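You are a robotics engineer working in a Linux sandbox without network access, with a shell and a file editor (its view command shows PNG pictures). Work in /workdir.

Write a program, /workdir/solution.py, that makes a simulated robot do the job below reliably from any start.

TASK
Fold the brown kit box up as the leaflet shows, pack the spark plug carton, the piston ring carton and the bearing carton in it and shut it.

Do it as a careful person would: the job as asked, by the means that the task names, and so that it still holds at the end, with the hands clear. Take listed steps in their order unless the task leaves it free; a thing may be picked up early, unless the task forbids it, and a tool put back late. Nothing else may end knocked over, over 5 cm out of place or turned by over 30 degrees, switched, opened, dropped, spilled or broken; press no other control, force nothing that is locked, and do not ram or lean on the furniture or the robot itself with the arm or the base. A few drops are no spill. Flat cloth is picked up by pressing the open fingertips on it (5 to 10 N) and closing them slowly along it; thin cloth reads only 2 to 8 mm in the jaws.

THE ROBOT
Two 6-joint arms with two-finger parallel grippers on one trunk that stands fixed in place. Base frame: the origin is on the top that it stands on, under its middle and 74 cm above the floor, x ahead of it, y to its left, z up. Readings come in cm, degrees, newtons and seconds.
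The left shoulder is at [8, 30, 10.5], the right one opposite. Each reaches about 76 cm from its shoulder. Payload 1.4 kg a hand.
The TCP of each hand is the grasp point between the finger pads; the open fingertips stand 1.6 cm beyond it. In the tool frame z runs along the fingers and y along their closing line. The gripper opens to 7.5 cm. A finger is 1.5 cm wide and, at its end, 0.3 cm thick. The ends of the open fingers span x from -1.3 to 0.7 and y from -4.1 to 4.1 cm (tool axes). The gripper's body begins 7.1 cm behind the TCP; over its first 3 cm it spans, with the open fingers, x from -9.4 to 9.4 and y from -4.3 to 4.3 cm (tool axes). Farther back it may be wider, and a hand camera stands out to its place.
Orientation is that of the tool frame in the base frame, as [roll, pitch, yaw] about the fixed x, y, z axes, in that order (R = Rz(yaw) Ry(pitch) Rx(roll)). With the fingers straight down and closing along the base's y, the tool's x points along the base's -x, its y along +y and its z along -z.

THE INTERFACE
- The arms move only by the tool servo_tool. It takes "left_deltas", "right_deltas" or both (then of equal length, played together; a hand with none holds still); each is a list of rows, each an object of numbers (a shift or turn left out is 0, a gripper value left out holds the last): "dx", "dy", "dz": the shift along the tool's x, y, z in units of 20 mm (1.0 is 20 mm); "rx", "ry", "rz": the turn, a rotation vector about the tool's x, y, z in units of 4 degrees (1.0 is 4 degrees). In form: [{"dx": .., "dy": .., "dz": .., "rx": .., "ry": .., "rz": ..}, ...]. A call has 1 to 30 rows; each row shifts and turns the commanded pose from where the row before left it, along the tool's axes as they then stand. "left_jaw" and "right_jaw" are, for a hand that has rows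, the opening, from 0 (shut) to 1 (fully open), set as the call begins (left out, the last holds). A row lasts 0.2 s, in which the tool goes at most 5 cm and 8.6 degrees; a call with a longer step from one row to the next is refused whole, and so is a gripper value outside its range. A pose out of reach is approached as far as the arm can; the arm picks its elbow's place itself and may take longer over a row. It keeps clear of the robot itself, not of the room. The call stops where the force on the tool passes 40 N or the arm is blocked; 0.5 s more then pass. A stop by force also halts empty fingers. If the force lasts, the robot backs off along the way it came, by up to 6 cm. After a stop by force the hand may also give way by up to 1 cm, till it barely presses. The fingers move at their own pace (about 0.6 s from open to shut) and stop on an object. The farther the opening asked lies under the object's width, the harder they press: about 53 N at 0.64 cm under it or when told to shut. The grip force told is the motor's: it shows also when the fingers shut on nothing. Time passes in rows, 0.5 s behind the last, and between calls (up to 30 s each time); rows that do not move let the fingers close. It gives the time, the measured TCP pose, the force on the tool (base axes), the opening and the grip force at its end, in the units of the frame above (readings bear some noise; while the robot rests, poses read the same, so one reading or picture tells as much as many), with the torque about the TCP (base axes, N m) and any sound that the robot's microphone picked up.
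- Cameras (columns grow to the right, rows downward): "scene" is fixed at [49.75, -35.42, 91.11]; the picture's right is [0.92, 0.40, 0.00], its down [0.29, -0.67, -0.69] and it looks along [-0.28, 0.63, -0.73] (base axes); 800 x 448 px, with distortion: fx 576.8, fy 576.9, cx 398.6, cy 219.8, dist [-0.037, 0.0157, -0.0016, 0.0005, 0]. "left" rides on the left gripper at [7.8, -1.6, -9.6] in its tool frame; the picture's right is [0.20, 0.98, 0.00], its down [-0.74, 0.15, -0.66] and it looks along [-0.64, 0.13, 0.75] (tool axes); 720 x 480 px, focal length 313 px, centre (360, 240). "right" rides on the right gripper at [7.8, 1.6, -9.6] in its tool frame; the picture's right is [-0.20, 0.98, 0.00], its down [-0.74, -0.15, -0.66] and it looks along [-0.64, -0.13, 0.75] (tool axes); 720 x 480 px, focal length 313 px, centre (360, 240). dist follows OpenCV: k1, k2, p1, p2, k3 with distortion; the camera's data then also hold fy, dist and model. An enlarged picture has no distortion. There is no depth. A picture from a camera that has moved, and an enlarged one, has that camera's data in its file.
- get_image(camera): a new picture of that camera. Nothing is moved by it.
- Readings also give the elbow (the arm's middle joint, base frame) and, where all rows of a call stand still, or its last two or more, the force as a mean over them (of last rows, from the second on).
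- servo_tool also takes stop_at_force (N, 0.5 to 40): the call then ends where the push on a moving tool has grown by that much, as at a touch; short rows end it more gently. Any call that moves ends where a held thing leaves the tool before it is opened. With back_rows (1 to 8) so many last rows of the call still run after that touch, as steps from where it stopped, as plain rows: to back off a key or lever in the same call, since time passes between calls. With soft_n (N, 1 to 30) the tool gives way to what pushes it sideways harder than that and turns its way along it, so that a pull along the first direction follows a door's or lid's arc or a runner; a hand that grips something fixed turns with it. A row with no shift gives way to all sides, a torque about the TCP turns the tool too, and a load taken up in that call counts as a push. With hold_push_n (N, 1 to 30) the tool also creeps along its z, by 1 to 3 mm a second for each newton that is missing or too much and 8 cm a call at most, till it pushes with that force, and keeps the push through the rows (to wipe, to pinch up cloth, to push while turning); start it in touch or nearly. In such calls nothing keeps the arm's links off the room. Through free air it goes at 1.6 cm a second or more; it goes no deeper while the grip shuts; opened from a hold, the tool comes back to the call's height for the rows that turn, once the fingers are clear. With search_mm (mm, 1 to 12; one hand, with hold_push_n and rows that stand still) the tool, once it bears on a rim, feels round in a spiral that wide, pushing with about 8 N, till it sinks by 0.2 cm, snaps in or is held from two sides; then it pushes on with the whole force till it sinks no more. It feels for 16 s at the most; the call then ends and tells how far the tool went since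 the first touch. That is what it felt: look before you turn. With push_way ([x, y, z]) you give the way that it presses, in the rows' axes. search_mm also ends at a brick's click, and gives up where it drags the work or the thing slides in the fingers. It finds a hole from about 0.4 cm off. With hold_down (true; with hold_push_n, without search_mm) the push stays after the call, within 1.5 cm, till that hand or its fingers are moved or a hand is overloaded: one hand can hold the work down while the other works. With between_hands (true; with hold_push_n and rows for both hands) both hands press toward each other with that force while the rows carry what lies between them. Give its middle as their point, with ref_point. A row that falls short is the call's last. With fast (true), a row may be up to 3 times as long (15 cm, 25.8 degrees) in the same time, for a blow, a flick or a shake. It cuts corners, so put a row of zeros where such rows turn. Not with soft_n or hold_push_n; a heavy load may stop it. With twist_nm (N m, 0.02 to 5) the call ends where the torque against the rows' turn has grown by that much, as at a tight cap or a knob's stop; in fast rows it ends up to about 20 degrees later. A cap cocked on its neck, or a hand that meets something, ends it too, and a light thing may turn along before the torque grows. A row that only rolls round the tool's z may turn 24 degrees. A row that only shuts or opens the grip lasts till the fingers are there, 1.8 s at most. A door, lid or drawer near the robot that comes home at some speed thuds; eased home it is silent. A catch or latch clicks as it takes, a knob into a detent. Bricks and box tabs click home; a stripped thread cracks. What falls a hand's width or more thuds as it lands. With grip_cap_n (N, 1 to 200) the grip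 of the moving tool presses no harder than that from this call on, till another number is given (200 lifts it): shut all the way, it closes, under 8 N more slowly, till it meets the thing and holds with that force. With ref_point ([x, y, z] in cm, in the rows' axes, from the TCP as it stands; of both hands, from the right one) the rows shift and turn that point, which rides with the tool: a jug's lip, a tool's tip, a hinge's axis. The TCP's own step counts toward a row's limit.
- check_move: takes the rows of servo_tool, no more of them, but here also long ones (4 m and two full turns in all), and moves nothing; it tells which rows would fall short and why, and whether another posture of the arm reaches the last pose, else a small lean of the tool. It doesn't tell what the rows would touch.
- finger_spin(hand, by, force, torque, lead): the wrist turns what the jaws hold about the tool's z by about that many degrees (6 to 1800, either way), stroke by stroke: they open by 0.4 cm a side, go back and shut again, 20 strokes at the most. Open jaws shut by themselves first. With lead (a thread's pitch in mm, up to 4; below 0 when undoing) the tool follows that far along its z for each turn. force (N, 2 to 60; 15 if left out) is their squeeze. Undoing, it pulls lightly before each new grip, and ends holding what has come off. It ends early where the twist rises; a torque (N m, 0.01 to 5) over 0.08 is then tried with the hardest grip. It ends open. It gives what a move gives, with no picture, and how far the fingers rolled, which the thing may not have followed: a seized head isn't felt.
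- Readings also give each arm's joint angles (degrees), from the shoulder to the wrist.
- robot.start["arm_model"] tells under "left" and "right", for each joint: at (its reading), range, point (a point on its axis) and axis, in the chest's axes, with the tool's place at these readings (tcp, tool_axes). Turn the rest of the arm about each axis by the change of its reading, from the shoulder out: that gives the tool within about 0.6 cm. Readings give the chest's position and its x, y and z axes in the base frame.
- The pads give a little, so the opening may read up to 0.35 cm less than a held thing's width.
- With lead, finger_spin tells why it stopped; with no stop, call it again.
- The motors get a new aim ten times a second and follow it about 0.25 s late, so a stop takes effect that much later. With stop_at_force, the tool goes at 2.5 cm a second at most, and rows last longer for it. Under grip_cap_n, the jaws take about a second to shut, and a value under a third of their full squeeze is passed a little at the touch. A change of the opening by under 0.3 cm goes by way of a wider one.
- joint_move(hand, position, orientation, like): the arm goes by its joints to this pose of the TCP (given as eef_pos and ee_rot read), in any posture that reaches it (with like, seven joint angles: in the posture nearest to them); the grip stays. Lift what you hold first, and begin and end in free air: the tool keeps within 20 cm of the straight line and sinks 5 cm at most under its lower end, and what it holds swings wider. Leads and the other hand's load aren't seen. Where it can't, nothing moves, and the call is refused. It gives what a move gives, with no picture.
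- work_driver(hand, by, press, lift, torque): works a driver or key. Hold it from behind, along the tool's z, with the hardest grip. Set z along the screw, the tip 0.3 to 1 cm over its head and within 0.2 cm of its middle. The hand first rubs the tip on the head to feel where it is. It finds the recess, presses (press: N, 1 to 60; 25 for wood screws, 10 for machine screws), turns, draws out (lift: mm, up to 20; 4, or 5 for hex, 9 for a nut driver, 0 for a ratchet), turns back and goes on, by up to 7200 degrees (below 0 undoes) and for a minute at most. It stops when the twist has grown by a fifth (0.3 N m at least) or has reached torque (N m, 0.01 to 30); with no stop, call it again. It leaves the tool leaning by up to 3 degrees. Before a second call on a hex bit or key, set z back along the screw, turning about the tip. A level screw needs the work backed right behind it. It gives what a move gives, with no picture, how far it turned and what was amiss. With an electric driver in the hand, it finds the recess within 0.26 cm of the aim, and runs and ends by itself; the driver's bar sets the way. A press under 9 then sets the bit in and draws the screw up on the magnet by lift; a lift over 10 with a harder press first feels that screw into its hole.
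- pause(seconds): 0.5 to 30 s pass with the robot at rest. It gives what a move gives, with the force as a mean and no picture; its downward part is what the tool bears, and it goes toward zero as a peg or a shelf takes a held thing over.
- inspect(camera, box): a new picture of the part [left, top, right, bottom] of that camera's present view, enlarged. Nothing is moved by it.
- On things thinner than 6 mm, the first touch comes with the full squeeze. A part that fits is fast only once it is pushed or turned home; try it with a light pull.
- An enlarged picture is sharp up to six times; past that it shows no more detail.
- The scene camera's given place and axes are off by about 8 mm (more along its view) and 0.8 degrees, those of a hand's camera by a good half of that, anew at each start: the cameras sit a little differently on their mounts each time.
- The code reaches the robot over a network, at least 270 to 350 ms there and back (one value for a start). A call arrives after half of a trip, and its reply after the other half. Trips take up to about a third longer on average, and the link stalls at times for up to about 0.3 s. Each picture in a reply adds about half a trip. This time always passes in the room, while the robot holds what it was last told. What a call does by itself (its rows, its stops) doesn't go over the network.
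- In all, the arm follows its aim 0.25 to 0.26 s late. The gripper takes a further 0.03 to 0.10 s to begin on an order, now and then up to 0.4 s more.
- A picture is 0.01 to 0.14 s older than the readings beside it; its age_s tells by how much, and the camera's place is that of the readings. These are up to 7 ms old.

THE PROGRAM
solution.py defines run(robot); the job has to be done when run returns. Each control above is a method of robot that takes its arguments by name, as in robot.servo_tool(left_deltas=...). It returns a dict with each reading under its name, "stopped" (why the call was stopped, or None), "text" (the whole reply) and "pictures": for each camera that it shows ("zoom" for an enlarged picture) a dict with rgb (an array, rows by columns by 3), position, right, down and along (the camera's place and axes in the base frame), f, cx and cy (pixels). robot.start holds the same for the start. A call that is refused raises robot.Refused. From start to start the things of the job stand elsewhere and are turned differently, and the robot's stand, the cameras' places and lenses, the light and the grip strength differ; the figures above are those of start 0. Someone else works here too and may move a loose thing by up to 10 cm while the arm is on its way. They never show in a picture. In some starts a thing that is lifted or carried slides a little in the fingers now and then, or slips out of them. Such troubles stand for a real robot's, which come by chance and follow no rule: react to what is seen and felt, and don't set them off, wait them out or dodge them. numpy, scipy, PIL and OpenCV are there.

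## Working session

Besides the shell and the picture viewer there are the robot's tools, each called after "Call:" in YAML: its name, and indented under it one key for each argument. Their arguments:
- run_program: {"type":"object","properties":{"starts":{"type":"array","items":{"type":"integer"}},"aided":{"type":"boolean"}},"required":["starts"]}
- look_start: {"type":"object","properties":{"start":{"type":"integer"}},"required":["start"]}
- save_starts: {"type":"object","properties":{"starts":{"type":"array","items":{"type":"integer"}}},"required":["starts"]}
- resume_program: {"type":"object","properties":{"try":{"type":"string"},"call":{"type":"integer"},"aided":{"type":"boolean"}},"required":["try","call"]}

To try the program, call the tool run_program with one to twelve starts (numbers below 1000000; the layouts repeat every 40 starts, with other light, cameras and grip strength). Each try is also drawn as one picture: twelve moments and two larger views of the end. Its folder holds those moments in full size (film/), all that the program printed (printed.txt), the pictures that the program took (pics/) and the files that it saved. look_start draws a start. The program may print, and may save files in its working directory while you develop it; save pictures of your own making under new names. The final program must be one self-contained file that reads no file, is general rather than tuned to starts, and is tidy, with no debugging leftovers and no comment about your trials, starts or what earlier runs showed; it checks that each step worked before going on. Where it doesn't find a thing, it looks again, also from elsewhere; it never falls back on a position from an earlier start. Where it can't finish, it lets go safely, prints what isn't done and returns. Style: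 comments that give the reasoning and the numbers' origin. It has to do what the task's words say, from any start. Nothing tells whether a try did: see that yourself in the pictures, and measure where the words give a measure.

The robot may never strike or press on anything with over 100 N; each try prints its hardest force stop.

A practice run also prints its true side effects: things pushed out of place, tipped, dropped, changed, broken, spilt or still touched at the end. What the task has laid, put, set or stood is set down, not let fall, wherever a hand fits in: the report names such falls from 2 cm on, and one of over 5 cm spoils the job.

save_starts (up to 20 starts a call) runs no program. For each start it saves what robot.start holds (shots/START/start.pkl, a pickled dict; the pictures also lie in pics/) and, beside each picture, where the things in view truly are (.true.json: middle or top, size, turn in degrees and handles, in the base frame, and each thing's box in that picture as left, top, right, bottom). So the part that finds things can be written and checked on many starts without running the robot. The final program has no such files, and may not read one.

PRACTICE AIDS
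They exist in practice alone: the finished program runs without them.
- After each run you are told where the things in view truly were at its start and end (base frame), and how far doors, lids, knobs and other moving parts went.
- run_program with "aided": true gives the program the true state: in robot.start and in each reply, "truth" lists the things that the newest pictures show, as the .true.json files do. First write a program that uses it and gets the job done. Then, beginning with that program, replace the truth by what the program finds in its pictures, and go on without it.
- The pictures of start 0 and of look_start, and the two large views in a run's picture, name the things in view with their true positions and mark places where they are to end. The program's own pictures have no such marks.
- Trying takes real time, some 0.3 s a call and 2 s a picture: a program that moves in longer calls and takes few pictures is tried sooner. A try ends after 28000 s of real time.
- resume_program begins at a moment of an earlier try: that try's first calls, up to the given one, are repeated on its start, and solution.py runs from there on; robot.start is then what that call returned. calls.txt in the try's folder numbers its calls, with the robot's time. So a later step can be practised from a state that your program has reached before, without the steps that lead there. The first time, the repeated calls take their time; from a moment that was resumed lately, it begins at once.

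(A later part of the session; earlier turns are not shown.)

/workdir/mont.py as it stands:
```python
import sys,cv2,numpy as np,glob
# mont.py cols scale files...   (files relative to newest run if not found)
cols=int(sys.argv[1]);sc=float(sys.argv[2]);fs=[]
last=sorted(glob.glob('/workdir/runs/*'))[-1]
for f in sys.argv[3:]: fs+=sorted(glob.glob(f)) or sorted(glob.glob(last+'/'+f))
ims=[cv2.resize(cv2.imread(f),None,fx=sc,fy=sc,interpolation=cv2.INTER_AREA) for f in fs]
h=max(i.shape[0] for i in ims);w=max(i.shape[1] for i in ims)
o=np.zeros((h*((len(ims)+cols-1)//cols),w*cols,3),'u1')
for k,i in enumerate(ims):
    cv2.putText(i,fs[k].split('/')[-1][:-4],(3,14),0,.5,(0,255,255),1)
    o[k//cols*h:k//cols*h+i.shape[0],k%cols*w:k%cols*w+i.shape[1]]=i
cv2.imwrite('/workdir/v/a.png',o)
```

Call:
resume_program:
  try: "044_start15"
  call: 494
  aided: true

```text
start 15: the program ran to its end; ended at 1111 s after 47 calls; force stops 0; side effects: kit tray was pushed out of place; picture: runs/048_start15/film.png
truly, at the start (base frame, cm): brown kit box middle [27.0, -10.2, 0.2], turned 138.0 degrees; spark plug carton middle [29.8, 34.4, 1.5], turned 13.0 degrees; brown kit box inside top [26.8, -10.3, 0.3], turned 138.0 degrees; piston ring carton middle [31.6, 26.9, 1.3], turned 13.0 degrees; bearing carton middle [33.6, 18.7, 1.4], turned 13.0 degrees; spares tray middle [31.7, 26.5, 0.5], turned 13.0 degrees; brown kit box left back ear middle [29.3, -25.2, 0.2], turned to 0.0 degrees (shut 90.0, open 0.0); brown kit box left side middle [35.7, -18.2, 0.2], turned to -0.0 degrees (shut 90.0, open 0.0); brown kit box left lid wing middle [22.1, -31.4, 0.2], turned to 0.0 degrees (shut 90.0, open 0.0); brown kit box left front ear middle [42.1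, -11.1, 0.2], turned to -0.0 degrees (shut 90.0, open 0.0); brown kit box back wall middle [20.5, -17.3, 0.2], turned to -0.0 degrees (shut 90.0, open 0.0); brown kit box lid middle [14.4, -24.0, 0.2], turned to 0.0 degrees (shut 90.0, open 0.0); brown kit box front wall middle [33.4, -3.1, 0.2], turned to -0.0 degrees (shut 90.0, open 0.0); brown kit box inner wall middle [37.4, 1.3, 0.2], turned to 0.0 degrees (shut 90.0, open 0.0); brown kit box right front ear middle [24.6, 4.7, 0.2], turned to -0.0 degrees (shut 90.0, open 0.0); brown kit box wall top middle [35.4, -0.9, 0.2], turned to -0.0 degrees (shut 90.0, open 0.0)
truly, at the end (base frame, cm): brown kit box middle [29.6, 4.5, 0.2], turned 180.0 degrees; spark plug carton middle [26.0, 55.6, 1.5], turned 18.0 degrees; brown kit box inside top [29.6, 4.4, 0.3], turned 180.0 degrees; piston ring carton middle [28.4, 48.2, 1.3], turned 18.0 degrees; bearing carton middle [30.9, 40.2, 1.4], turned 18.0 degrees; brown kit box wall top middle [29.6, 11.1, 5.5], turned to 89.5 degrees (shut 90.0, open 0.0); brown kit box front wall middle [29.6, 11.5, 2.8], turned to 89.5 degrees (shut 90.0, open 0.0); brown kit box inner wall middle [29.6, 10.8, 2.8], turned to 89.7 degrees (shut 90.0, open 0.0); brown kit box lid flap middle [29.6, 10.3, 3.0], turned to 86.6 degrees (shut 90.0, open 0.0); brown kit box lid middle [29.6, 3.8, 5.3], turned to 93.2 degrees (shut 90.0, open 0.0); brown kit box right lid wing middle [20.9, 4.1, 3.4], turned to 91.5 degrees (shut 90.0, open 0.0); brown kit box left lid wing middle [38.2, 4.1, 3.4], turned to 92.9 degrees (shut 90.0, open 0.0); brown kit box right side middle [20.4, 4.6, 2.8], turned to 90.8 degrees (shut 90.0, open 0.0); brown kit box left side middle [38.6, 4.5,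 2.8], turned to 91.4 degrees (shut 90.0, open 0.0); brown kit box back wall middle [29.5, -2.5, 2.8], turned to 87.8 degrees (shut 90.0, open 0.0); spares tray middle [28.5, 47.9, 0.5], turned 18.0 degrees
truly, parts that move: brown kit box left back ear turns from 90 (shut) to 0 (open) degrees: 0 at the start, 0 to 166.9 on the way, 97.8 at the end; brown kit box left side turns from 90 (shut) to 0 (open) degrees: -0 at the start, -0 to 91.5 on the way, 91.4 at the end; brown kit box left lid wing turns from 90 (shut) to 0 (open) degrees: 0 at the start, 0 to 93 on the way, 92.9 at the end; brown kit box left front ear turns from 90 (shut) to 0 (open) degrees: -0 at the start, -0 to 90 on the way, 89.6 at the end; brown kit box back wall turns from 90 (shut) to 0 (open) degrees: -0 at the start, -0.1 to 90.7 on the way, 87.8 at the end; brown kit box lid turns from 90 (shut) to 0 (open) degrees: 0 at the start, -0.3 to 93.2 on the way, 93.2 at the end; brown kit box front wall turns from 90 (shut) to 0 (open) degrees: -0 at the start, -0 to 90.5 on the way, 89.5 at the end; brown kit box inner wall turns from 90 (shut) to 0 (open) degrees: 0 at the start, 0 to 99.5 on the way, 89.7 at the end
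```

```bash
cd /workdir && ./pr | ./fl2; python3 mont.py 4 .45 $(ls runs/048_start15/pics/*left*.png | tail -13 | sed -n '1p;3p;5p;6p;8p;9p;11p') $(ls runs/048_start15/pics/*zoom*.png | tail -1)
```

```text
3 look | [24.1,20.0,0.2] -178.0 lf=60 
11 look | [29.8,5.9,0.2] 180.0 
(-1, 0, -1, 0) 2.5
13 step l c[0.0,-5.2,9.0] r[-0.1,-5.1,9.4] F[-2.2,0.1,0.2] o0.0 | [29.8,5.9,0.2] 180.0 lf=60 
15 step l c[0.4,-7.3,0.8] r[0.2,-5.6,4.7] F[0.0,-1.4,12.0] o0.0 | [29.8,5.9,0.2] 180.0 lf=60 
18 step r c[-0.0,28.5,1.2] r[0.0,28.2,1.5] F[0.2,0.1,1.4] o0.0 | [29.8,5.9,0.2] 180.0 lf=60 
20 step r c[-0.1,7.8,17.8] r[-0.2,7.7,19.0] F[1.1,1.3,0.8] o0.0 | [29.7,6.0,0.2] 180.0 lf=70 lid=12 
22 step r c[-0.1,26.8,6.6] r[-0.0,26.5,7.1] F[1.5,-1.3,0.5] o0.0 | [29.7,6.0,0.2] 180.0 lf=64 
24 step r c[-0.0,0.6,12.1] r[0.1,0.4,13.4] F[1.6,1.2,0.6] o0.0 | [29.7,6.0,0.2] 180.0 lid=41 lf=64 
26 step l c[-0.1,-10.9,7.5] r[-0.1,-10.8,7.9] F[2.2,0.5,-1.5] o0.0 | [29.7,6.0,0.2] 180.0 lid=41 lf=64 bw=91 
28 step r c[-0.0,-0.9,9.8] r[0.1,-1.4,11.2] F[2.4,1.6,0.4] o0.0 | [29.7,6.0,0.2] 180.0 lid=57 lf=64 bw=91 
29 look | [29.7,6.0,0.2] 180.0 lid=57 lf=64 bw=91 
31 step l c[0.0,-9.6,8.9] r[-0.1,-9.5,9.3] F[-1.0,-0.5,0.1] o4.0 | [29.7,6.0,0.2] 180.0 lid=57 lf=64 bw=91 
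33 step l c[0.1,-6.3,7.8] r[0.0,-6.6,7.8] F[-0.4,-3.3,0.9] o4.0 | [29.7,5.7,0.2] 179.0 lf=93 lid=58 bw=91 
35 step l c[-0.1,-4.2,7.6] r[-0.0,-5.0,7.2] F[-0.6,-3.0,0.9] o4.0 | [29.6,5.5,0.2] 179.0 lf=118 lid=59 bw=91 
36 look | [29.6,5.5,0.2] 179.0 lid=59 lf=118 bw=91 
38 step r c[0.5,-1.9,5.7] r[0.0,-2.5,8.2] F[-0.3,2.8,4.1] o0.0 | [29.7,4.7,0.2] 180.0 lf=98 lid=76 bw=90 
40 step l c[-0.1,-10.3,7.2] r[-0.1,-10.5,7.4] F[1.1,0.0,-1.0] o4.0 | [29.7,4.7,0.2] 180.0 lid=80 lf=96 bw=88 
42 step r c[1.0,-1.0,1.3] r[0.2,-2.8,5.1] F[-0.6,2.5,9.5] o0.0 | [29.6,4.4,0.2] 180.0 lid=92 lf=88 bw=90 
44 step r c[-0.0,-3.6,13.5] r[0.1,-3.6,14.1] F[1.8,1.6,-2.1] o0.0 | [29.6,4.5,0.2] 180.0 lf=87 lid=93 bw=88 
46 look | [29.6,4.5,0.2] 180.0 lid=93 lf=87 bw=88 
clock 1109.5
```

View /workdir/v/a.png

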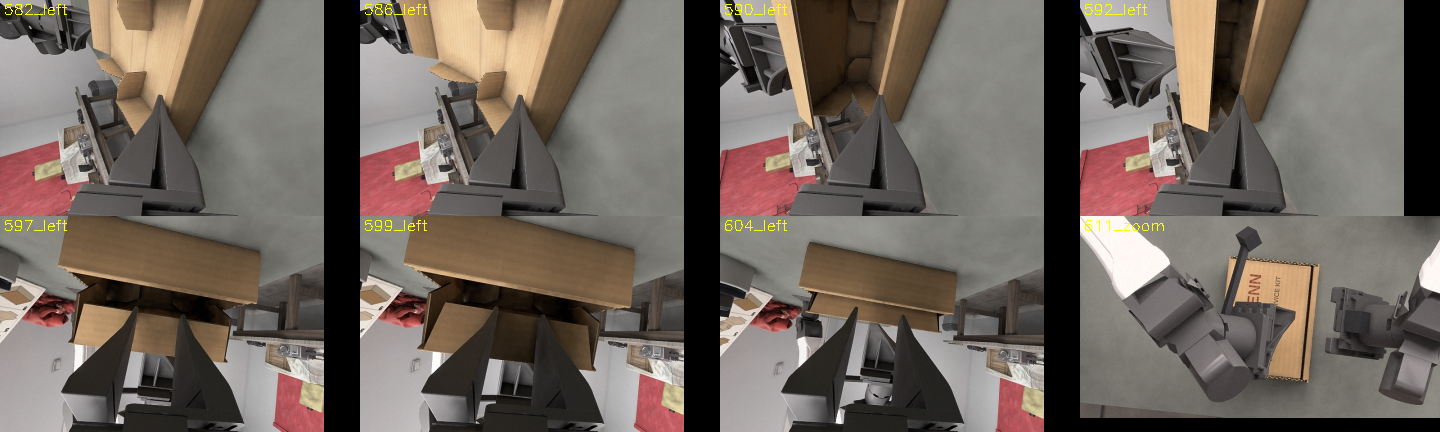

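```bash
cd /workdir && ls . src x && wc -l src/*.py
```

```text
.:
dry.py
e1.py
e2.py
e3.py
fl
fl2
kfit.py
kin.py
lb.py
lg.py
lib0.py
ls.py
mk
mont.py
old
pics
plan.py
pnp.py
pr
rect0.py
runs
selfc.py
selffit.py
shots
sim.py
solution.py
spheres.npy
src
st.py
start0
t1.py
t2.py
top.py
v
x

src:
a_arm.py
b_box.py
c_rig.py
dev.py
e_fold.py
f_job.py

x:
ear.py
lib.py
lid.py
lid2.py
lid3.py
lid4.py
lid5.py
r1.py
r10.py
r11.py
r12.py
r13.py
r14.py
r2.py
r3.py
r4.py
r5.py
r6.py
r7.py
r8.py
r9.py
roll.py
roll2.py
roll3.py
scoop.py
side.py
t.py
tip.py
  196 src/a_arm.py
   72 src/b_box.py
  133 src/c_rig.py
   53 src/dev.py
  213 src/e_fold.py
  138 src/f_job.py
  805 total
```

```bash
cd /workdir && cat src/a_arm.py src/b_box.py
```

```text
"""Folds the brown kit box up, packs the three cartons and shuts the lid.

Lengths are in cm, angles in degrees, forces in N. A pose is a 4 x 4 matrix.
"""
import itertools
import re
from collections import namedtuple

import cv2
import numpy as np
from scipy import ndimage
from scipy.optimize import least_squares
from scipy.spatial.transform import Rotation

# ---------------------------------------------------------------- geometry

X, Y, Z = np.eye(3)


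def vec(*values):
    return np.array(values, float)


def rot(axis, angle):
    return Rotation.from_rotvec(np.radians(angle) * np.asarray(axis, float)).as_matrix()


def pose(axes=np.eye(3), place=(0, 0, 0)):
    T = np.eye(4)
    T[:3, :3], T[:3, 3] = axes, place
    return T


def planar(x, y, yaw):
    return pose(rot(Z, yaw), (x, y, 0))


def shifted(T, by):
    return pose(T[:3, :3], T[:3, 3] + by)


def apply(T, points):
    return np.asarray(points, float) @ T[:3, :3].T + T[:3, 3]


def wrap(angle, period=360):
    return (angle + period / 2) % period - period / 2


def turn_vector(A, B):
    """The turn from pose A to pose B, about A's axes."""
    return Rotation.from_matrix(A[:3, :3].T @ B[:3, :3]).as_rotvec(degrees=True)


def between(A, B, share):
    return pose(A[:3, :3] @ rot(turn_vector(A, B), share), A[:3, 3] + share * (B[:3, 3] - A[:3, 3]))


def sin(angle):
    return np.sin(np.radians(angle))


def cos(angle):
    return np.cos(np.radians(angle))


def atan2(y, x):
    return np.degrees(np.arctan2(y, x))


# ---------------------------------------------------------------- the arms

HANDS = ("left", "right")
SIDE = {"left": 1, "right": -1}
OTHER = {"left": "right", "right": "left"}
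TIP = 1.6  # from the TCP to the fingertips
OPEN = 7.5
# The work keeps to this side of x = 44: farther out the bench ends, or the leaflet leans back.
FAR_LIMIT = 44

# Link lengths and joint ranges as robot.start["arm_model"] gives them. Both arms
# are written with the left arm's signs; the third of the seven readings never moves.
UPPER_ARM, FOREARM, FOREARM_KINK, WRIST, HAND_Z, HAND_X = 26.4, 25.23, 13.76, 7.4, 16.6, 4.4
JOINT_MIN = vec(-148, -88, 2, -88, 2, -118)
JOINT_MAX = vec(173, 118, 175, 88, 178, 118)
# N m per radian: the ratio of the torque readings to the joints' distance from their aim.
STIFFNESS = vec(80, 80, 80, 10, 10, 10)
# How far friction keeps each joint behind its aim in free air.
FRICTION_LAG = vec(0.2, 0.6, 0.4, 0.4, 0.4, 0.25)


def arm_root(hand):
    return vec(6, 30 * SIDE[hand], 10.5)


def joints(T, hand):
    """Joint angles for a TCP pose, or for many. Out of reach, the elbow comes out straight."""
    T = np.asarray(T)
    wrist = T[..., :3, :] @ vec(-HAND_X, 0, -HAND_Z, 1) - arm_root(hand)
    heading = atan2(wrist[..., 1], wrist[..., 0])
    # The parts of the tool's three axes that point away from the root, across that and up.
    ahead, aside, up = np.moveaxis(T[..., :3, :3], (-2, -1), (0, 1))
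    out, across = cos(heading) * ahead + sin(heading) * aside, cos(heading) * aside - sin(heading) * ahead
    pitch = atan2(out[2], -up[2])
    swing = atan2(across[2], np.hypot(out[2], up[2]))
    unrolled = -cos(pitch) * out - sin(pitch) * up
    roll = atan2(unrolled[1], unrolled[0])
    far, high = np.hypot(wrist[..., 0], wrist[..., 1]) - 2 - WRIST * sin(pitch), wrist[..., 2] + WRIST * cos(pitch)
    bend = (far ** 2 + high ** 2 - UPPER_ARM ** 2 - FOREARM ** 2) / (2 * UPPER_ARM * FOREARM)
    bend = np.degrees(np.arccos(np.clip(bend, -1, 1)))
    shoulder = atan2(far, high) - atan2(FOREARM * sin(bend), UPPER_ARM + FOREARM * cos(bend))
    elbow, side = bend + FOREARM_KINK, SIDE[hand]
    return np.stack([-side * heading, shoulder, elbow, 180 - pitch - shoulder - elbow, 90 + side * swing, side * roll], -1)


def link_frames(q, hand):
    """Frames (n, 7, 3, 4) of the root and the six links; mirror images for the right arm."""
    q = np.atleast_2d(q)[:, :, None]
    out, across = cos(q[:, 0]) * X - sin(q[:, 0]) * Y, sin(q[:, 0]) * X + cos(q[:, 0]) * Y

    def tilted(angle):
        return sin(angle) * out + cos(angle) * Z

    upper, fore, last = np.cumsum(q[:, 1:4], 1).transpose(1, 0, 2)
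    root = arm_root("left") + 0 * out
    shoulder = root + 2 * out
    elbow = shoulder + UPPER_ARM * tilted(upper)
    knuckle = elbow + FOREARM * tilted(fore - FOREARM_KINK)
    wrist = knuckle + WRIST * tilted(last)
    z = sin(q[:, 4]) * tilted(last) - cos(q[:, 4]) * across
    unrolled = tilted(last + 90)
    x = cos(q[:, 5]) * unrolled - sin(q[:, 5]) * np.cross(z, unrolled)
    links = [(X + 0 * out, Z + 0 * out, root), (out, Z + 0 * out, root),
             (tilted(upper + 90), tilted(upper), shoulder), (tilted(fore + 90), tilted(fore), elbow),
             (unrolled, tilted(last), knuckle), (unrolled, z, wrist), (x, z, wrist + HAND_Z * z + HAND_X * x)]
    frames = np.stack([np.stack([a, np.cross(c, a), c, p], 2) for a, c, p in links], 1)
    frames[:, :, 1] *= SIDE[hand]
    return frames


def tool_pose(q, hand):
    frame = link_frames(q, hand)[0, 6]
    return pose(frame[:, :3] * (1, SIDE[hand], 1), frame[:, 3])


def give(q, hand, force, point):
    """How far the aim must lie beyond the postures q for the soft joints to push with force at a point of the tool."""
    point = np.c_[np.atleast_2d(point) * (1, SIDE[hand], 1), np.ones(len(q))]
    places = [np.einsum("nij,nj->ni", link_frames(q + nudge, hand)[:, 6], point) for nudge in (0, *0.01 * np.eye(6))]
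    torques = np.stack([((place - places[0]) / 100 / np.radians(0.01) * force).sum(1) for place in places[1:]], 1)
    return np.degrees(torques / STIFFNESS)


# Balls (link, x, y, z, radius) that wrap an arm, its hand and camera, and the pole between the arms.
BALLS = np.array(
    [(0, 0, 0, -7, 6), (1, 1, 0, -1, 5.5)]
    + [(2, 0, 0, z, 4) for z in (0, 5, 10, 15, 20)] + [(2, 0, y, 26.4, 4) for y in (-1.5, 1.5)]
    + [(3, -3, 0, 2, 4)] + [(3, -6, 0, z, 3.2) for z in (6, 10, 14, 18)]
    + [(3, -6, y, 24.5, 3.2) for y in (-1.3, 1.3)]
    + [(4, 0, 0, 2, 3.2), (4, -4, 0, 3.5, 3), (4, -7, 0, 7.4, 3.2), (4, -4, 0, 7.4, 3.2)]
    + [(5, 0, 0, 0, 3.3), (5, 0, 0, 3, 3.2), (6, -4.4, 0, -11, 3.4)]
    + [(6, x, y, -8.6, 2.3) for x in (-7.5, -4, -0.5) for y in (-2.3, 2.3)]
    + [(6, 8.5, -2, -11, 2.6), (6, 4, -1, -12, 1.5)]
    + [(6, -2.5, y, -5.5, 2.2) for y in (-4, 4)] + [(6, 0, 0, 0, 1)]
    + [(0, -6, -30, z - 10.5, 4.5 if z < 9 else 2.5) for z in range(0, 50, 4)], float)
BALL_LINK, BALL_RADIUS = BALLS[:, 0].astype(int), BALLS[:, 4]
BULKY = (BALL_LINK > 2) & ((BALL_LINK < 6) | (BALLS[:, 3] < -6))  # from the forearm to the fingers' roots
OWN_PAIRS = np.nonzero((BALL_LINK[:, None] >= 5) & (BALL_LINK <= 2) | (BALL_LINK[:, None] >= 2) & (BALLS[:, 2] < -20))


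def ball_centres(q, hand):
    return np.einsum("nkij,kj->nki", link_frames(q, hand)[:, BALL_LINK], np.c_[BALLS[:, 1:4], np.ones(len(BALLS))])


def own_room(q, hand):
    """For each posture the least room, in cm, to the joints' stops (4 degrees count 1), to full stretch,
    to the robot itself and to what stands round the work."""
    q = np.atleast_2d(q)
    bend = q[:, 2] - FOREARM_KINK
    slack = UPPER_ARM + FOREARM - np.hypot(UPPER_ARM + FOREARM * cos(bend), FOREARM * sin(bend))
    room = np.minimum(np.minimum(q - JOINT_MIN, JOINT_MAX - q).min(1) / 4, slack)
    fit = room > 0
    centres, (i, j) = ball_centres(q[fit], hand), OWN_PAIRS
    own = np.linalg.norm(centres[:, i] - centres[:, j], axis=2) - BALL_RADIUS[i] - BALL_RADIUS[j]
    beyond = FAR_LIMIT + 3.5 + 0.6 * centres[..., 2] - centres[..., 0] - BALL_RADIUS
    above = (centres[..., 2] - BALL_RADIUS + 1)[:, BULKY]
    room[fit] = np.minimum(room[fit], np.c_[own, beyond, above].min(1))
    return room


def arms_gap(q):
    """The gap between the two arms; q gives each one posture, or one for every moment."""
    moving = BALL_LINK > 1
    left, right = (ball_centres(q[hand], hand)[:, moving] for hand in HANDS)
    radius = BALL_RADIUS[moving]
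    return (np.linalg.norm(left[:, :, None] - right[:, None], axis=3) - radius[:, None] - radius).min((1, 2))


# ---------------------------------------------------------------- the blank

# Measured on rectified pictures of the flat blank. Its frame stands under the middle of
# the floor, with y from the front wall to the lid. The creases lie in the card's mid-plane.
CARD = 0.3
HALF_WIDTH, HALF_DEPTH, WALL = 9.15, 6.9, 5.31


def both_halves(half):
    return half + [(-x, y) for x, y in reversed(half)]


def blank_panels():
    """name: (parent, middle of the crease, heading from the crease into the panel, outline)."""
    panels = {
        "floor": (None, (0, 0), 0, both_halves([(9.15, -6.9), (9.15, 6.9)])),
        "front wall": ("floor", (0, -6.9), -90, both_halves([(9.25, -12.21), (9.25, -6.9)])),
        "wall top": ("front wall", (0, -12.21), -90, both_halves([(8.85, -12.88), (8.85, -12.21)])),
        "inner wall": ("wall top", (0, -12.88), -90, both_halves([(8.55, -17.95), (8.82, -12.88)])),
        "back wall": ("floor", (0, 6.9), 90, both_halves([(9.15, 6.9), (9.15, 12.22)])),
        "lid": ("back wall", (0, 12.22), 90, both_halves([(8.68, 12.22), (8.68, 25.02)])),
        "lid flap": ("lid", (0, 25.02), 90, both_halves([(8.2, 25.02), (7.05, 29.5)])),
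    }
    wall = vec((9.15, -6.57), (14.46, -6.57), (14.46, 6.57), (9.15, 6.57))
    ear = vec((9.4, 6.57), (14.3, 6.57), (14.3, 10.55), (13.25, 12.55), (9.4, 12.55))
    wing = vec((8.7, 12.9), (10.3, 13.7), (11.7, 15.2), (13.2, 17.8), (13.2, 22.55), (8.7, 24.3))
    for side, s in (("left", -1), ("right", 1)):
        panels[f"{side} side"] = ("floor", (9.15 * s, 0), 90 - 90 * s, (wall * (s, 1))[::s])
        panels[f"{side} lid wing"] = ("lid", (8.68 * s, 20.2), 90 - 90 * s, (wing * (s, 1))[::s])
        for end, e in (("front", -1), ("back", 1)):
            panels[f"{side} {end} ear"] = (f"{side} side", (11.85 * s, 6.57 * e), 90 * e, (ear * (s, e))[::s * e])
    return panels


PANELS = blank_panels()
FOLDS = list(PANELS)[1:]
# A crease's frame: x into the unfolded panel, y along the crease, z to the inside of the box.
CREASES = {name: pose(rot(Z, heading), (*middle, CARD / 2)) for name, (_, middle, heading, _) in PANELS.items()}
WIDTHS = {name: max((outline - vec(*middle)) @ vec(cos(heading), sin(heading)))
          for name, (_, middle, heading, outline) in PANELS.items()}


class Box:
    """Where the box stands (x, y, heading) and how far each crease is folded."""

    def __init__(self, place, angles=None):
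        self.place = vec(*place)
        self.angles = {**dict.fromkeys(FOLDS, 0.0), **(angles or {})}
        self.frame = planar(*place)

    def crease(self, name):
        return self.panel(PANELS[name][0]) @ CREASES[name]

    def panel(self, name):
        """Takes the points of the flat blank to where this panel is now."""
        if name == "floor":
            return self.frame
        return self.crease(name) @ pose(rot(-Y, self.angles[name])) @ np.linalg.inv(CREASES[name])

    def at(self, place):
        return Box(place, self.angles)

    def folded(self, angles):
        return Box(self.place, {**self.angles, **angles})

    def curl(self):
        return self.angles["wall top"] + self.angles["inner wall"]

    def corners(self, names=PANELS):
        return np.vstack([apply(self.panel(name), np.insert(PANELS[name][3], 2, CARD / 2, 1)) for name in names])
```

```bash
cd /workdir && cat src/c_rig.py src/dev.py mk
```

```text
# ---------------------------------------------------------------- moving


class Trouble(Exception):
    """A move that did not go as planned; the step may be tried again."""


def wrist_terms(T, hand):
    """Bearing, distance and height of the fingertips from the arm's root; the wrist's pitch, swing and roll."""
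    q, tip = joints(T, hand), apply(T, TIP * Z) - arm_root(hand) * (1, 1, 0)
    return vec(-SIDE[hand] * atan2(tip[1], tip[0]), np.hypot(*tip[:2]), tip[2], 180 - q[1:4].sum(), q[4], q[5])


def from_wrist_terms(terms, hand):
    """The pose for wrist_terms. High up the wrist cannot point down, so the fingers tip outward as needed."""
    bearing, distance, height, pitch, swing, roll = terms
    for pitch in pitch + np.arange(0, 90, 2):
        frames = link_frames(vec(0, 0, 90, 90 - pitch, swing, roll), "left")[0]
        aside = (frames[6] @ vec(0, 0, TIP, 1) - frames[5, :, 3])[1]
        heading = bearing + np.degrees(np.arcsin(np.clip(aside / distance, -1, 1)))
        axes = tool_pose(vec(heading, 0, 90, 90 - pitch, swing, roll), hand)[:3, :3]
        tip = arm_root(hand) * (1, 1, 0) + vec(distance * cos(bearing), -SIDE[hand] * distance * sin(bearing), height)
        T = pose(axes, tip - TIP * axes[:, 2])
        if joints(T, hand)[3] < JOINT_MAX[3] - 6:
            break
    return T


class Arms:
    """Moves the hands through true poses: it allows for the joints' zero errors and their friction."""

    def __init__(self, robot):
        self.robot, self.reply = robot, robot.start
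        self.zero_error = {hand: np.zeros(6) for hand in HANDS}
        self.aim = {hand: self.read_joints(hand) for hand in HANDS}
        self.sent = {hand: tool_pose(self.aim[hand], hand) for hand in HANDS}
        self.lead = {hand: np.zeros(6) for hand in HANDS}
        self.heard = ""

    def read_joints(self, hand):
        axes = Rotation.from_euler("xyz", self.reply[hand + "_ee_rot"], degrees=True).as_matrix()
        return joints(pose(axes, self.reply[hand + "_eef_pos"]), hand)

    def posture(self, hand):
        return self.read_joints(hand) + self.zero_error[hand]

    def pose(self, hand):
        return tool_pose(self.posture(hand), hand)

    def aimed(self, hand):
        return tool_pose(self.aim[hand] + self.zero_error[hand], hand)

    def opening(self, hand):
        return self.reply[hand + "_opening"]

    def force(self, hand):
        return vec(*self.reply.get(hand + "_mean force", self.reply[hand + "_contact_force"]))

    def move(self, ways, jaws=None, grip=None, step=3.0, turn=7.0, still=0):
        """Plays lists of poses for one hand or both; jaws gives openings in cm, set as the move begins."""
        jaws = jaws or {}
        ways = {hand: [self.aimed(hand), *ways.get(hand, [])] for hand in {**ways, **jaws}}
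        legs = max(2, *map(len, ways.values()))
        ways = {hand: way + way[-1:] * (legs - len(way)) for hand, way in ways.items()}
        path = []
        for leg in range(legs - 1):
            ends = {hand: way[leg:leg + 2] for hand, way in ways.items()}
            rows = max(max(np.linalg.norm((B - A)[:3, 3]) / step, np.linalg.norm(turn_vector(A, B)) / turn)
                       for A, B in ends.values())
            for share in np.linspace(0, 1, int(rows) + 2)[1:]:
                path.append({hand: between(A, B, share) for hand, (A, B) in ends.items()})
        path += path[-1:] * still
        orders = {hand + "_jaw": float(np.clip(width / OPEN, 0, 1)) for hand, width in jaws.items()}
        if grip:
            orders["grip_cap_n"] = grip
        while path:
            rows = {hand + "_deltas": [self.row(hand, poses[hand]) for poses in path[:30]] for hand in ways}
            self.reply = self.robot.servo_tool(**rows, **orders)
            self.heard += self.reply["text"]
            stopped = self.reply["stopped"] or "out of reach" in self.reply["text"] and "a pose was out of reach"
            path = path[self.carry_on(stopped, ways) if stopped else 30:]

    def carry_on(self, stopped, moving):
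        """Any stop lets both hands go slack where they are. Card that folds in the jaws can pass for a thing
        that left them; then the resting hand takes up its load again and the move goes on. Gives the rows done."""
        resting = {hand: [self.aimed(hand)] for hand in HANDS if hand not in moving}
        for hand in HANDS:
            self.aim[hand], self.lead[hand] = self.read_joints(hand), np.zeros(6)
            self.sent[hand] = tool_pose(self.aim[hand], hand)
        if "left the tool" not in stopped:
            raise Trouble(stopped)
        if resting:
            self.move(resting)
        row = re.search(r"row (\d+)", stopped)
        return int(row[1]) - 1 if row else 30

    def row(self, hand, T):
        """The next row toward T. Each joint's aim leads by its friction lag, the way it last went."""
        q = joints(T, hand) - self.zero_error[hand]
        change = np.clip(2 * (q - self.aim[hand]), -FRICTION_LAG, FRICTION_LAG)
        self.lead[hand] = np.clip(self.lead[hand] + change, -FRICTION_LAG, FRICTION_LAG)
        self.aim[hand], last = q, self.sent[hand]
        goal = tool_pose(q + self.lead[hand], hand)
        shift, turn = last[:3, :3].T @ (goal - last)[:3, 3], turn_vector(last, goal)
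        # A row may go 5 cm and 8.6 degrees; what is over is made up in the next.
        shift, turn = shift / max(1, np.linalg.norm(shift) / 4.9), turn / max(1, np.linalg.norm(turn) / 8.5)
        self.sent[hand] = last @ pose(rot(turn, 1), shift)
        return dict(zip(("dx", "dy", "dz", "rx", "ry", "rz"), map(float, (*shift / 2, *turn / 4))))

    def route(self, hand, goal, height):
        """A way to goal with the fingertips at this height, clear of the robot and the other arm."""
        start, end = wrist_terms(self.aimed(hand), hand), wrist_terms(goal, hand)
        other = self.posture(OTHER[hand])
        best = (-np.inf, None)
        for outward, aside in ((0, 0), (4, 0), (-4, 0), (0, 15), (8, 0), (5, 15), (-5, 15), (0, 30), (12, 0), (6, 30)):
            count = 2 + int(max(abs(end - start) * (1, 2, 0, 1, 1, 1)) + 4 * abs(outward) + 2 * aside) // 18
            way = []
            for share in np.linspace(0, 1, count):
                terms = start + share * (end - start) + sin(180 * share) * vec(-aside, outward, 0, 0, 0, 0)
                terms[2] = max(terms[2], height)
                way.append(from_wrist_terms(terms, hand))
            q = np.array([joints(T, hand) for T in way])
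            room = min(*own_room(q, hand), *arms_gap({hand: q, OTHER[hand]: other}))
            if room > best[0] + 0.2:
                best = (room, way)
            if room > 1.4:
                break
        return best[1] + [goal]

    def travel(self, hand, goal, height=8.5, jaw=None):
        self.move({hand: self.route(hand, goal, height)}, {} if jaw is None else {hand: jaw}, step=4.5, turn=8)


# ---- development only
import pickle, builtins
from PIL import Image
np.set_printoptions(precision=2, suppress=True, linewidth=200)
_out = []
def print(*a):
    if not _out: _out.append(open('out.txt', 'w'))
    builtins.print(*a, file=_out[0], flush=True)
DQ15 = {'left': vec(-2.7, 1, .4, .3, -4.2, -4), 'right': vec(-.9, .1, .2, .6, -.2, -3)}
short = lambda n: ''.join(w[0] for w in n.split()) if n != 'lid' else n
class Spy:
    def __init__(s, robot):
        s.r, s.start, s.Refused, s.truth, s.log, s.local = robot, robot.start, robot.Refused, {}, [], type(robot).__name__ == 'Sim'
        s.note('start', robot.start, {})
    def note(s, name, r, k):
        if 'left_eef_pos' in r: s.last = r
        s.now = {t['name'].replace('brown kit box ', ''): t for t in r.get('truth', [])}; s.truth.update(s.now)
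        s.log.append(dict(name=name, read={k: v for k, v in s.last.items() if k not in ('pictures', 'truth', 'text')}, truth=s.now, pics=r['pictures'], args=k))
        extra = [l for l in r['text'].split('\n') if l and not l.startswith(('clock', 'left_', 'right_', 'chest', 'left joints', 'right joints', 'stops so'))]
        if extra and name == 'servo_tool': print('  !', len(s.log) - 1, [e[:200] for e in extra])
        return r
    def __getattr__(s, name): return lambda **k: s.note(name, getattr(s.r, name)(**k), k)
    def box(s):
        b = s.truth['brown kit box']; return Box((*b['centre'][:2], b['yaw']), {n: s.truth[n]['now'] for n in FOLDS if n in s.truth})
    def say(s, tag, *hs, **view):
        a = s.arms; Bi = np.linalg.inv(s.box().frame); b = s.now.get('brown kit box', {}); f = lambda v: str(np.round(v, 1).tolist()).replace(' ', '')
        print(len(s.log) - 1, tag, *[f"{h[0]} c{f(apply(Bi @ a.aimed(h), TIP * Z))} r{f(apply(Bi @ a.pose(h), TIP * Z))} F{f(Bi[:3, :3] @ a.force(h))} o{a.opening(h)}" for h in hs], '|', f(b.get('centre', 0)), b.get('yaw'), b.get('tilt') or '',
              ' '.join(f"{short(k)}={t['now']:.0f}" for k, t in s.now.items() if abs(t.get('now', 0)) > 1.5), s.r.contacts() if s.local and view.pop('c', 0) else '')
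        if s.local and view: s.r.snap(tag, **view)
    def zoom(s, P, rad, name=None):
        if s.local: return
        c = s.__dict__.get('sc') or s.start['pictures'].get('scene') or s.get_image(camera='scene')['pictures']['scene']; s.sc = c
        d = np.asarray(P) - c['position']; z = d @ c['along']; u = d @ c['right'] / z * c['f'] + c['cx']; v = d @ c['down'] / z * c['f'] + c['cy']; k = rad / z * c['f']
        r = s.inspect(camera='scene', box=[int(max(0, u - k)), int(max(0, v - k)), int(min(800, u + k)), int(min(448, v + k))])
        if name: Image.fromarray(r['pictures']['zoom']['rgb']).save(name + '.png')
    def see(s, *cams):
        for c in cams or ['scene']: s.get_image(camera=c)
        return s.box()
def run(robot):
    s = Spy(robot); s.arms = a = Arms(s)
    if not s.local: a.zero_error = DQ15
    try: exp(s, a)
    except Trouble as e: print('TROUBLE', e)
    finally:
        print('clock', s.last['clock'])
        if not s.local: pickle.dump(s.log, open('log.pkl', 'wb'))
def best_hold(frame, keys, hands=HANDS, tilts=(0, -10, 10, -20, 20)):
    c = [Hold(h, frame, f, t) for h in hands for f in (1, -1) for t in tilts]
    r = [min(3, k.room(keys(k))) - abs(k.tilt) / 30 for k in c]; k = c[int(np.argmax(r))]
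    print('hold', k.hand, k.flip, k.tilt, round(k.room(keys(k)), 1)); return k
def park(a, h): a.travel(h, from_wrist_terms(vec(-10, 30, 16, 10, 90, 0), h))
#!/bin/bash
# mk exp.py [out]: experiment build
cd /workdir; cat src/[a-f]_*.py src/dev.py x/lib.py $1 > ${2:-solution.py}
```

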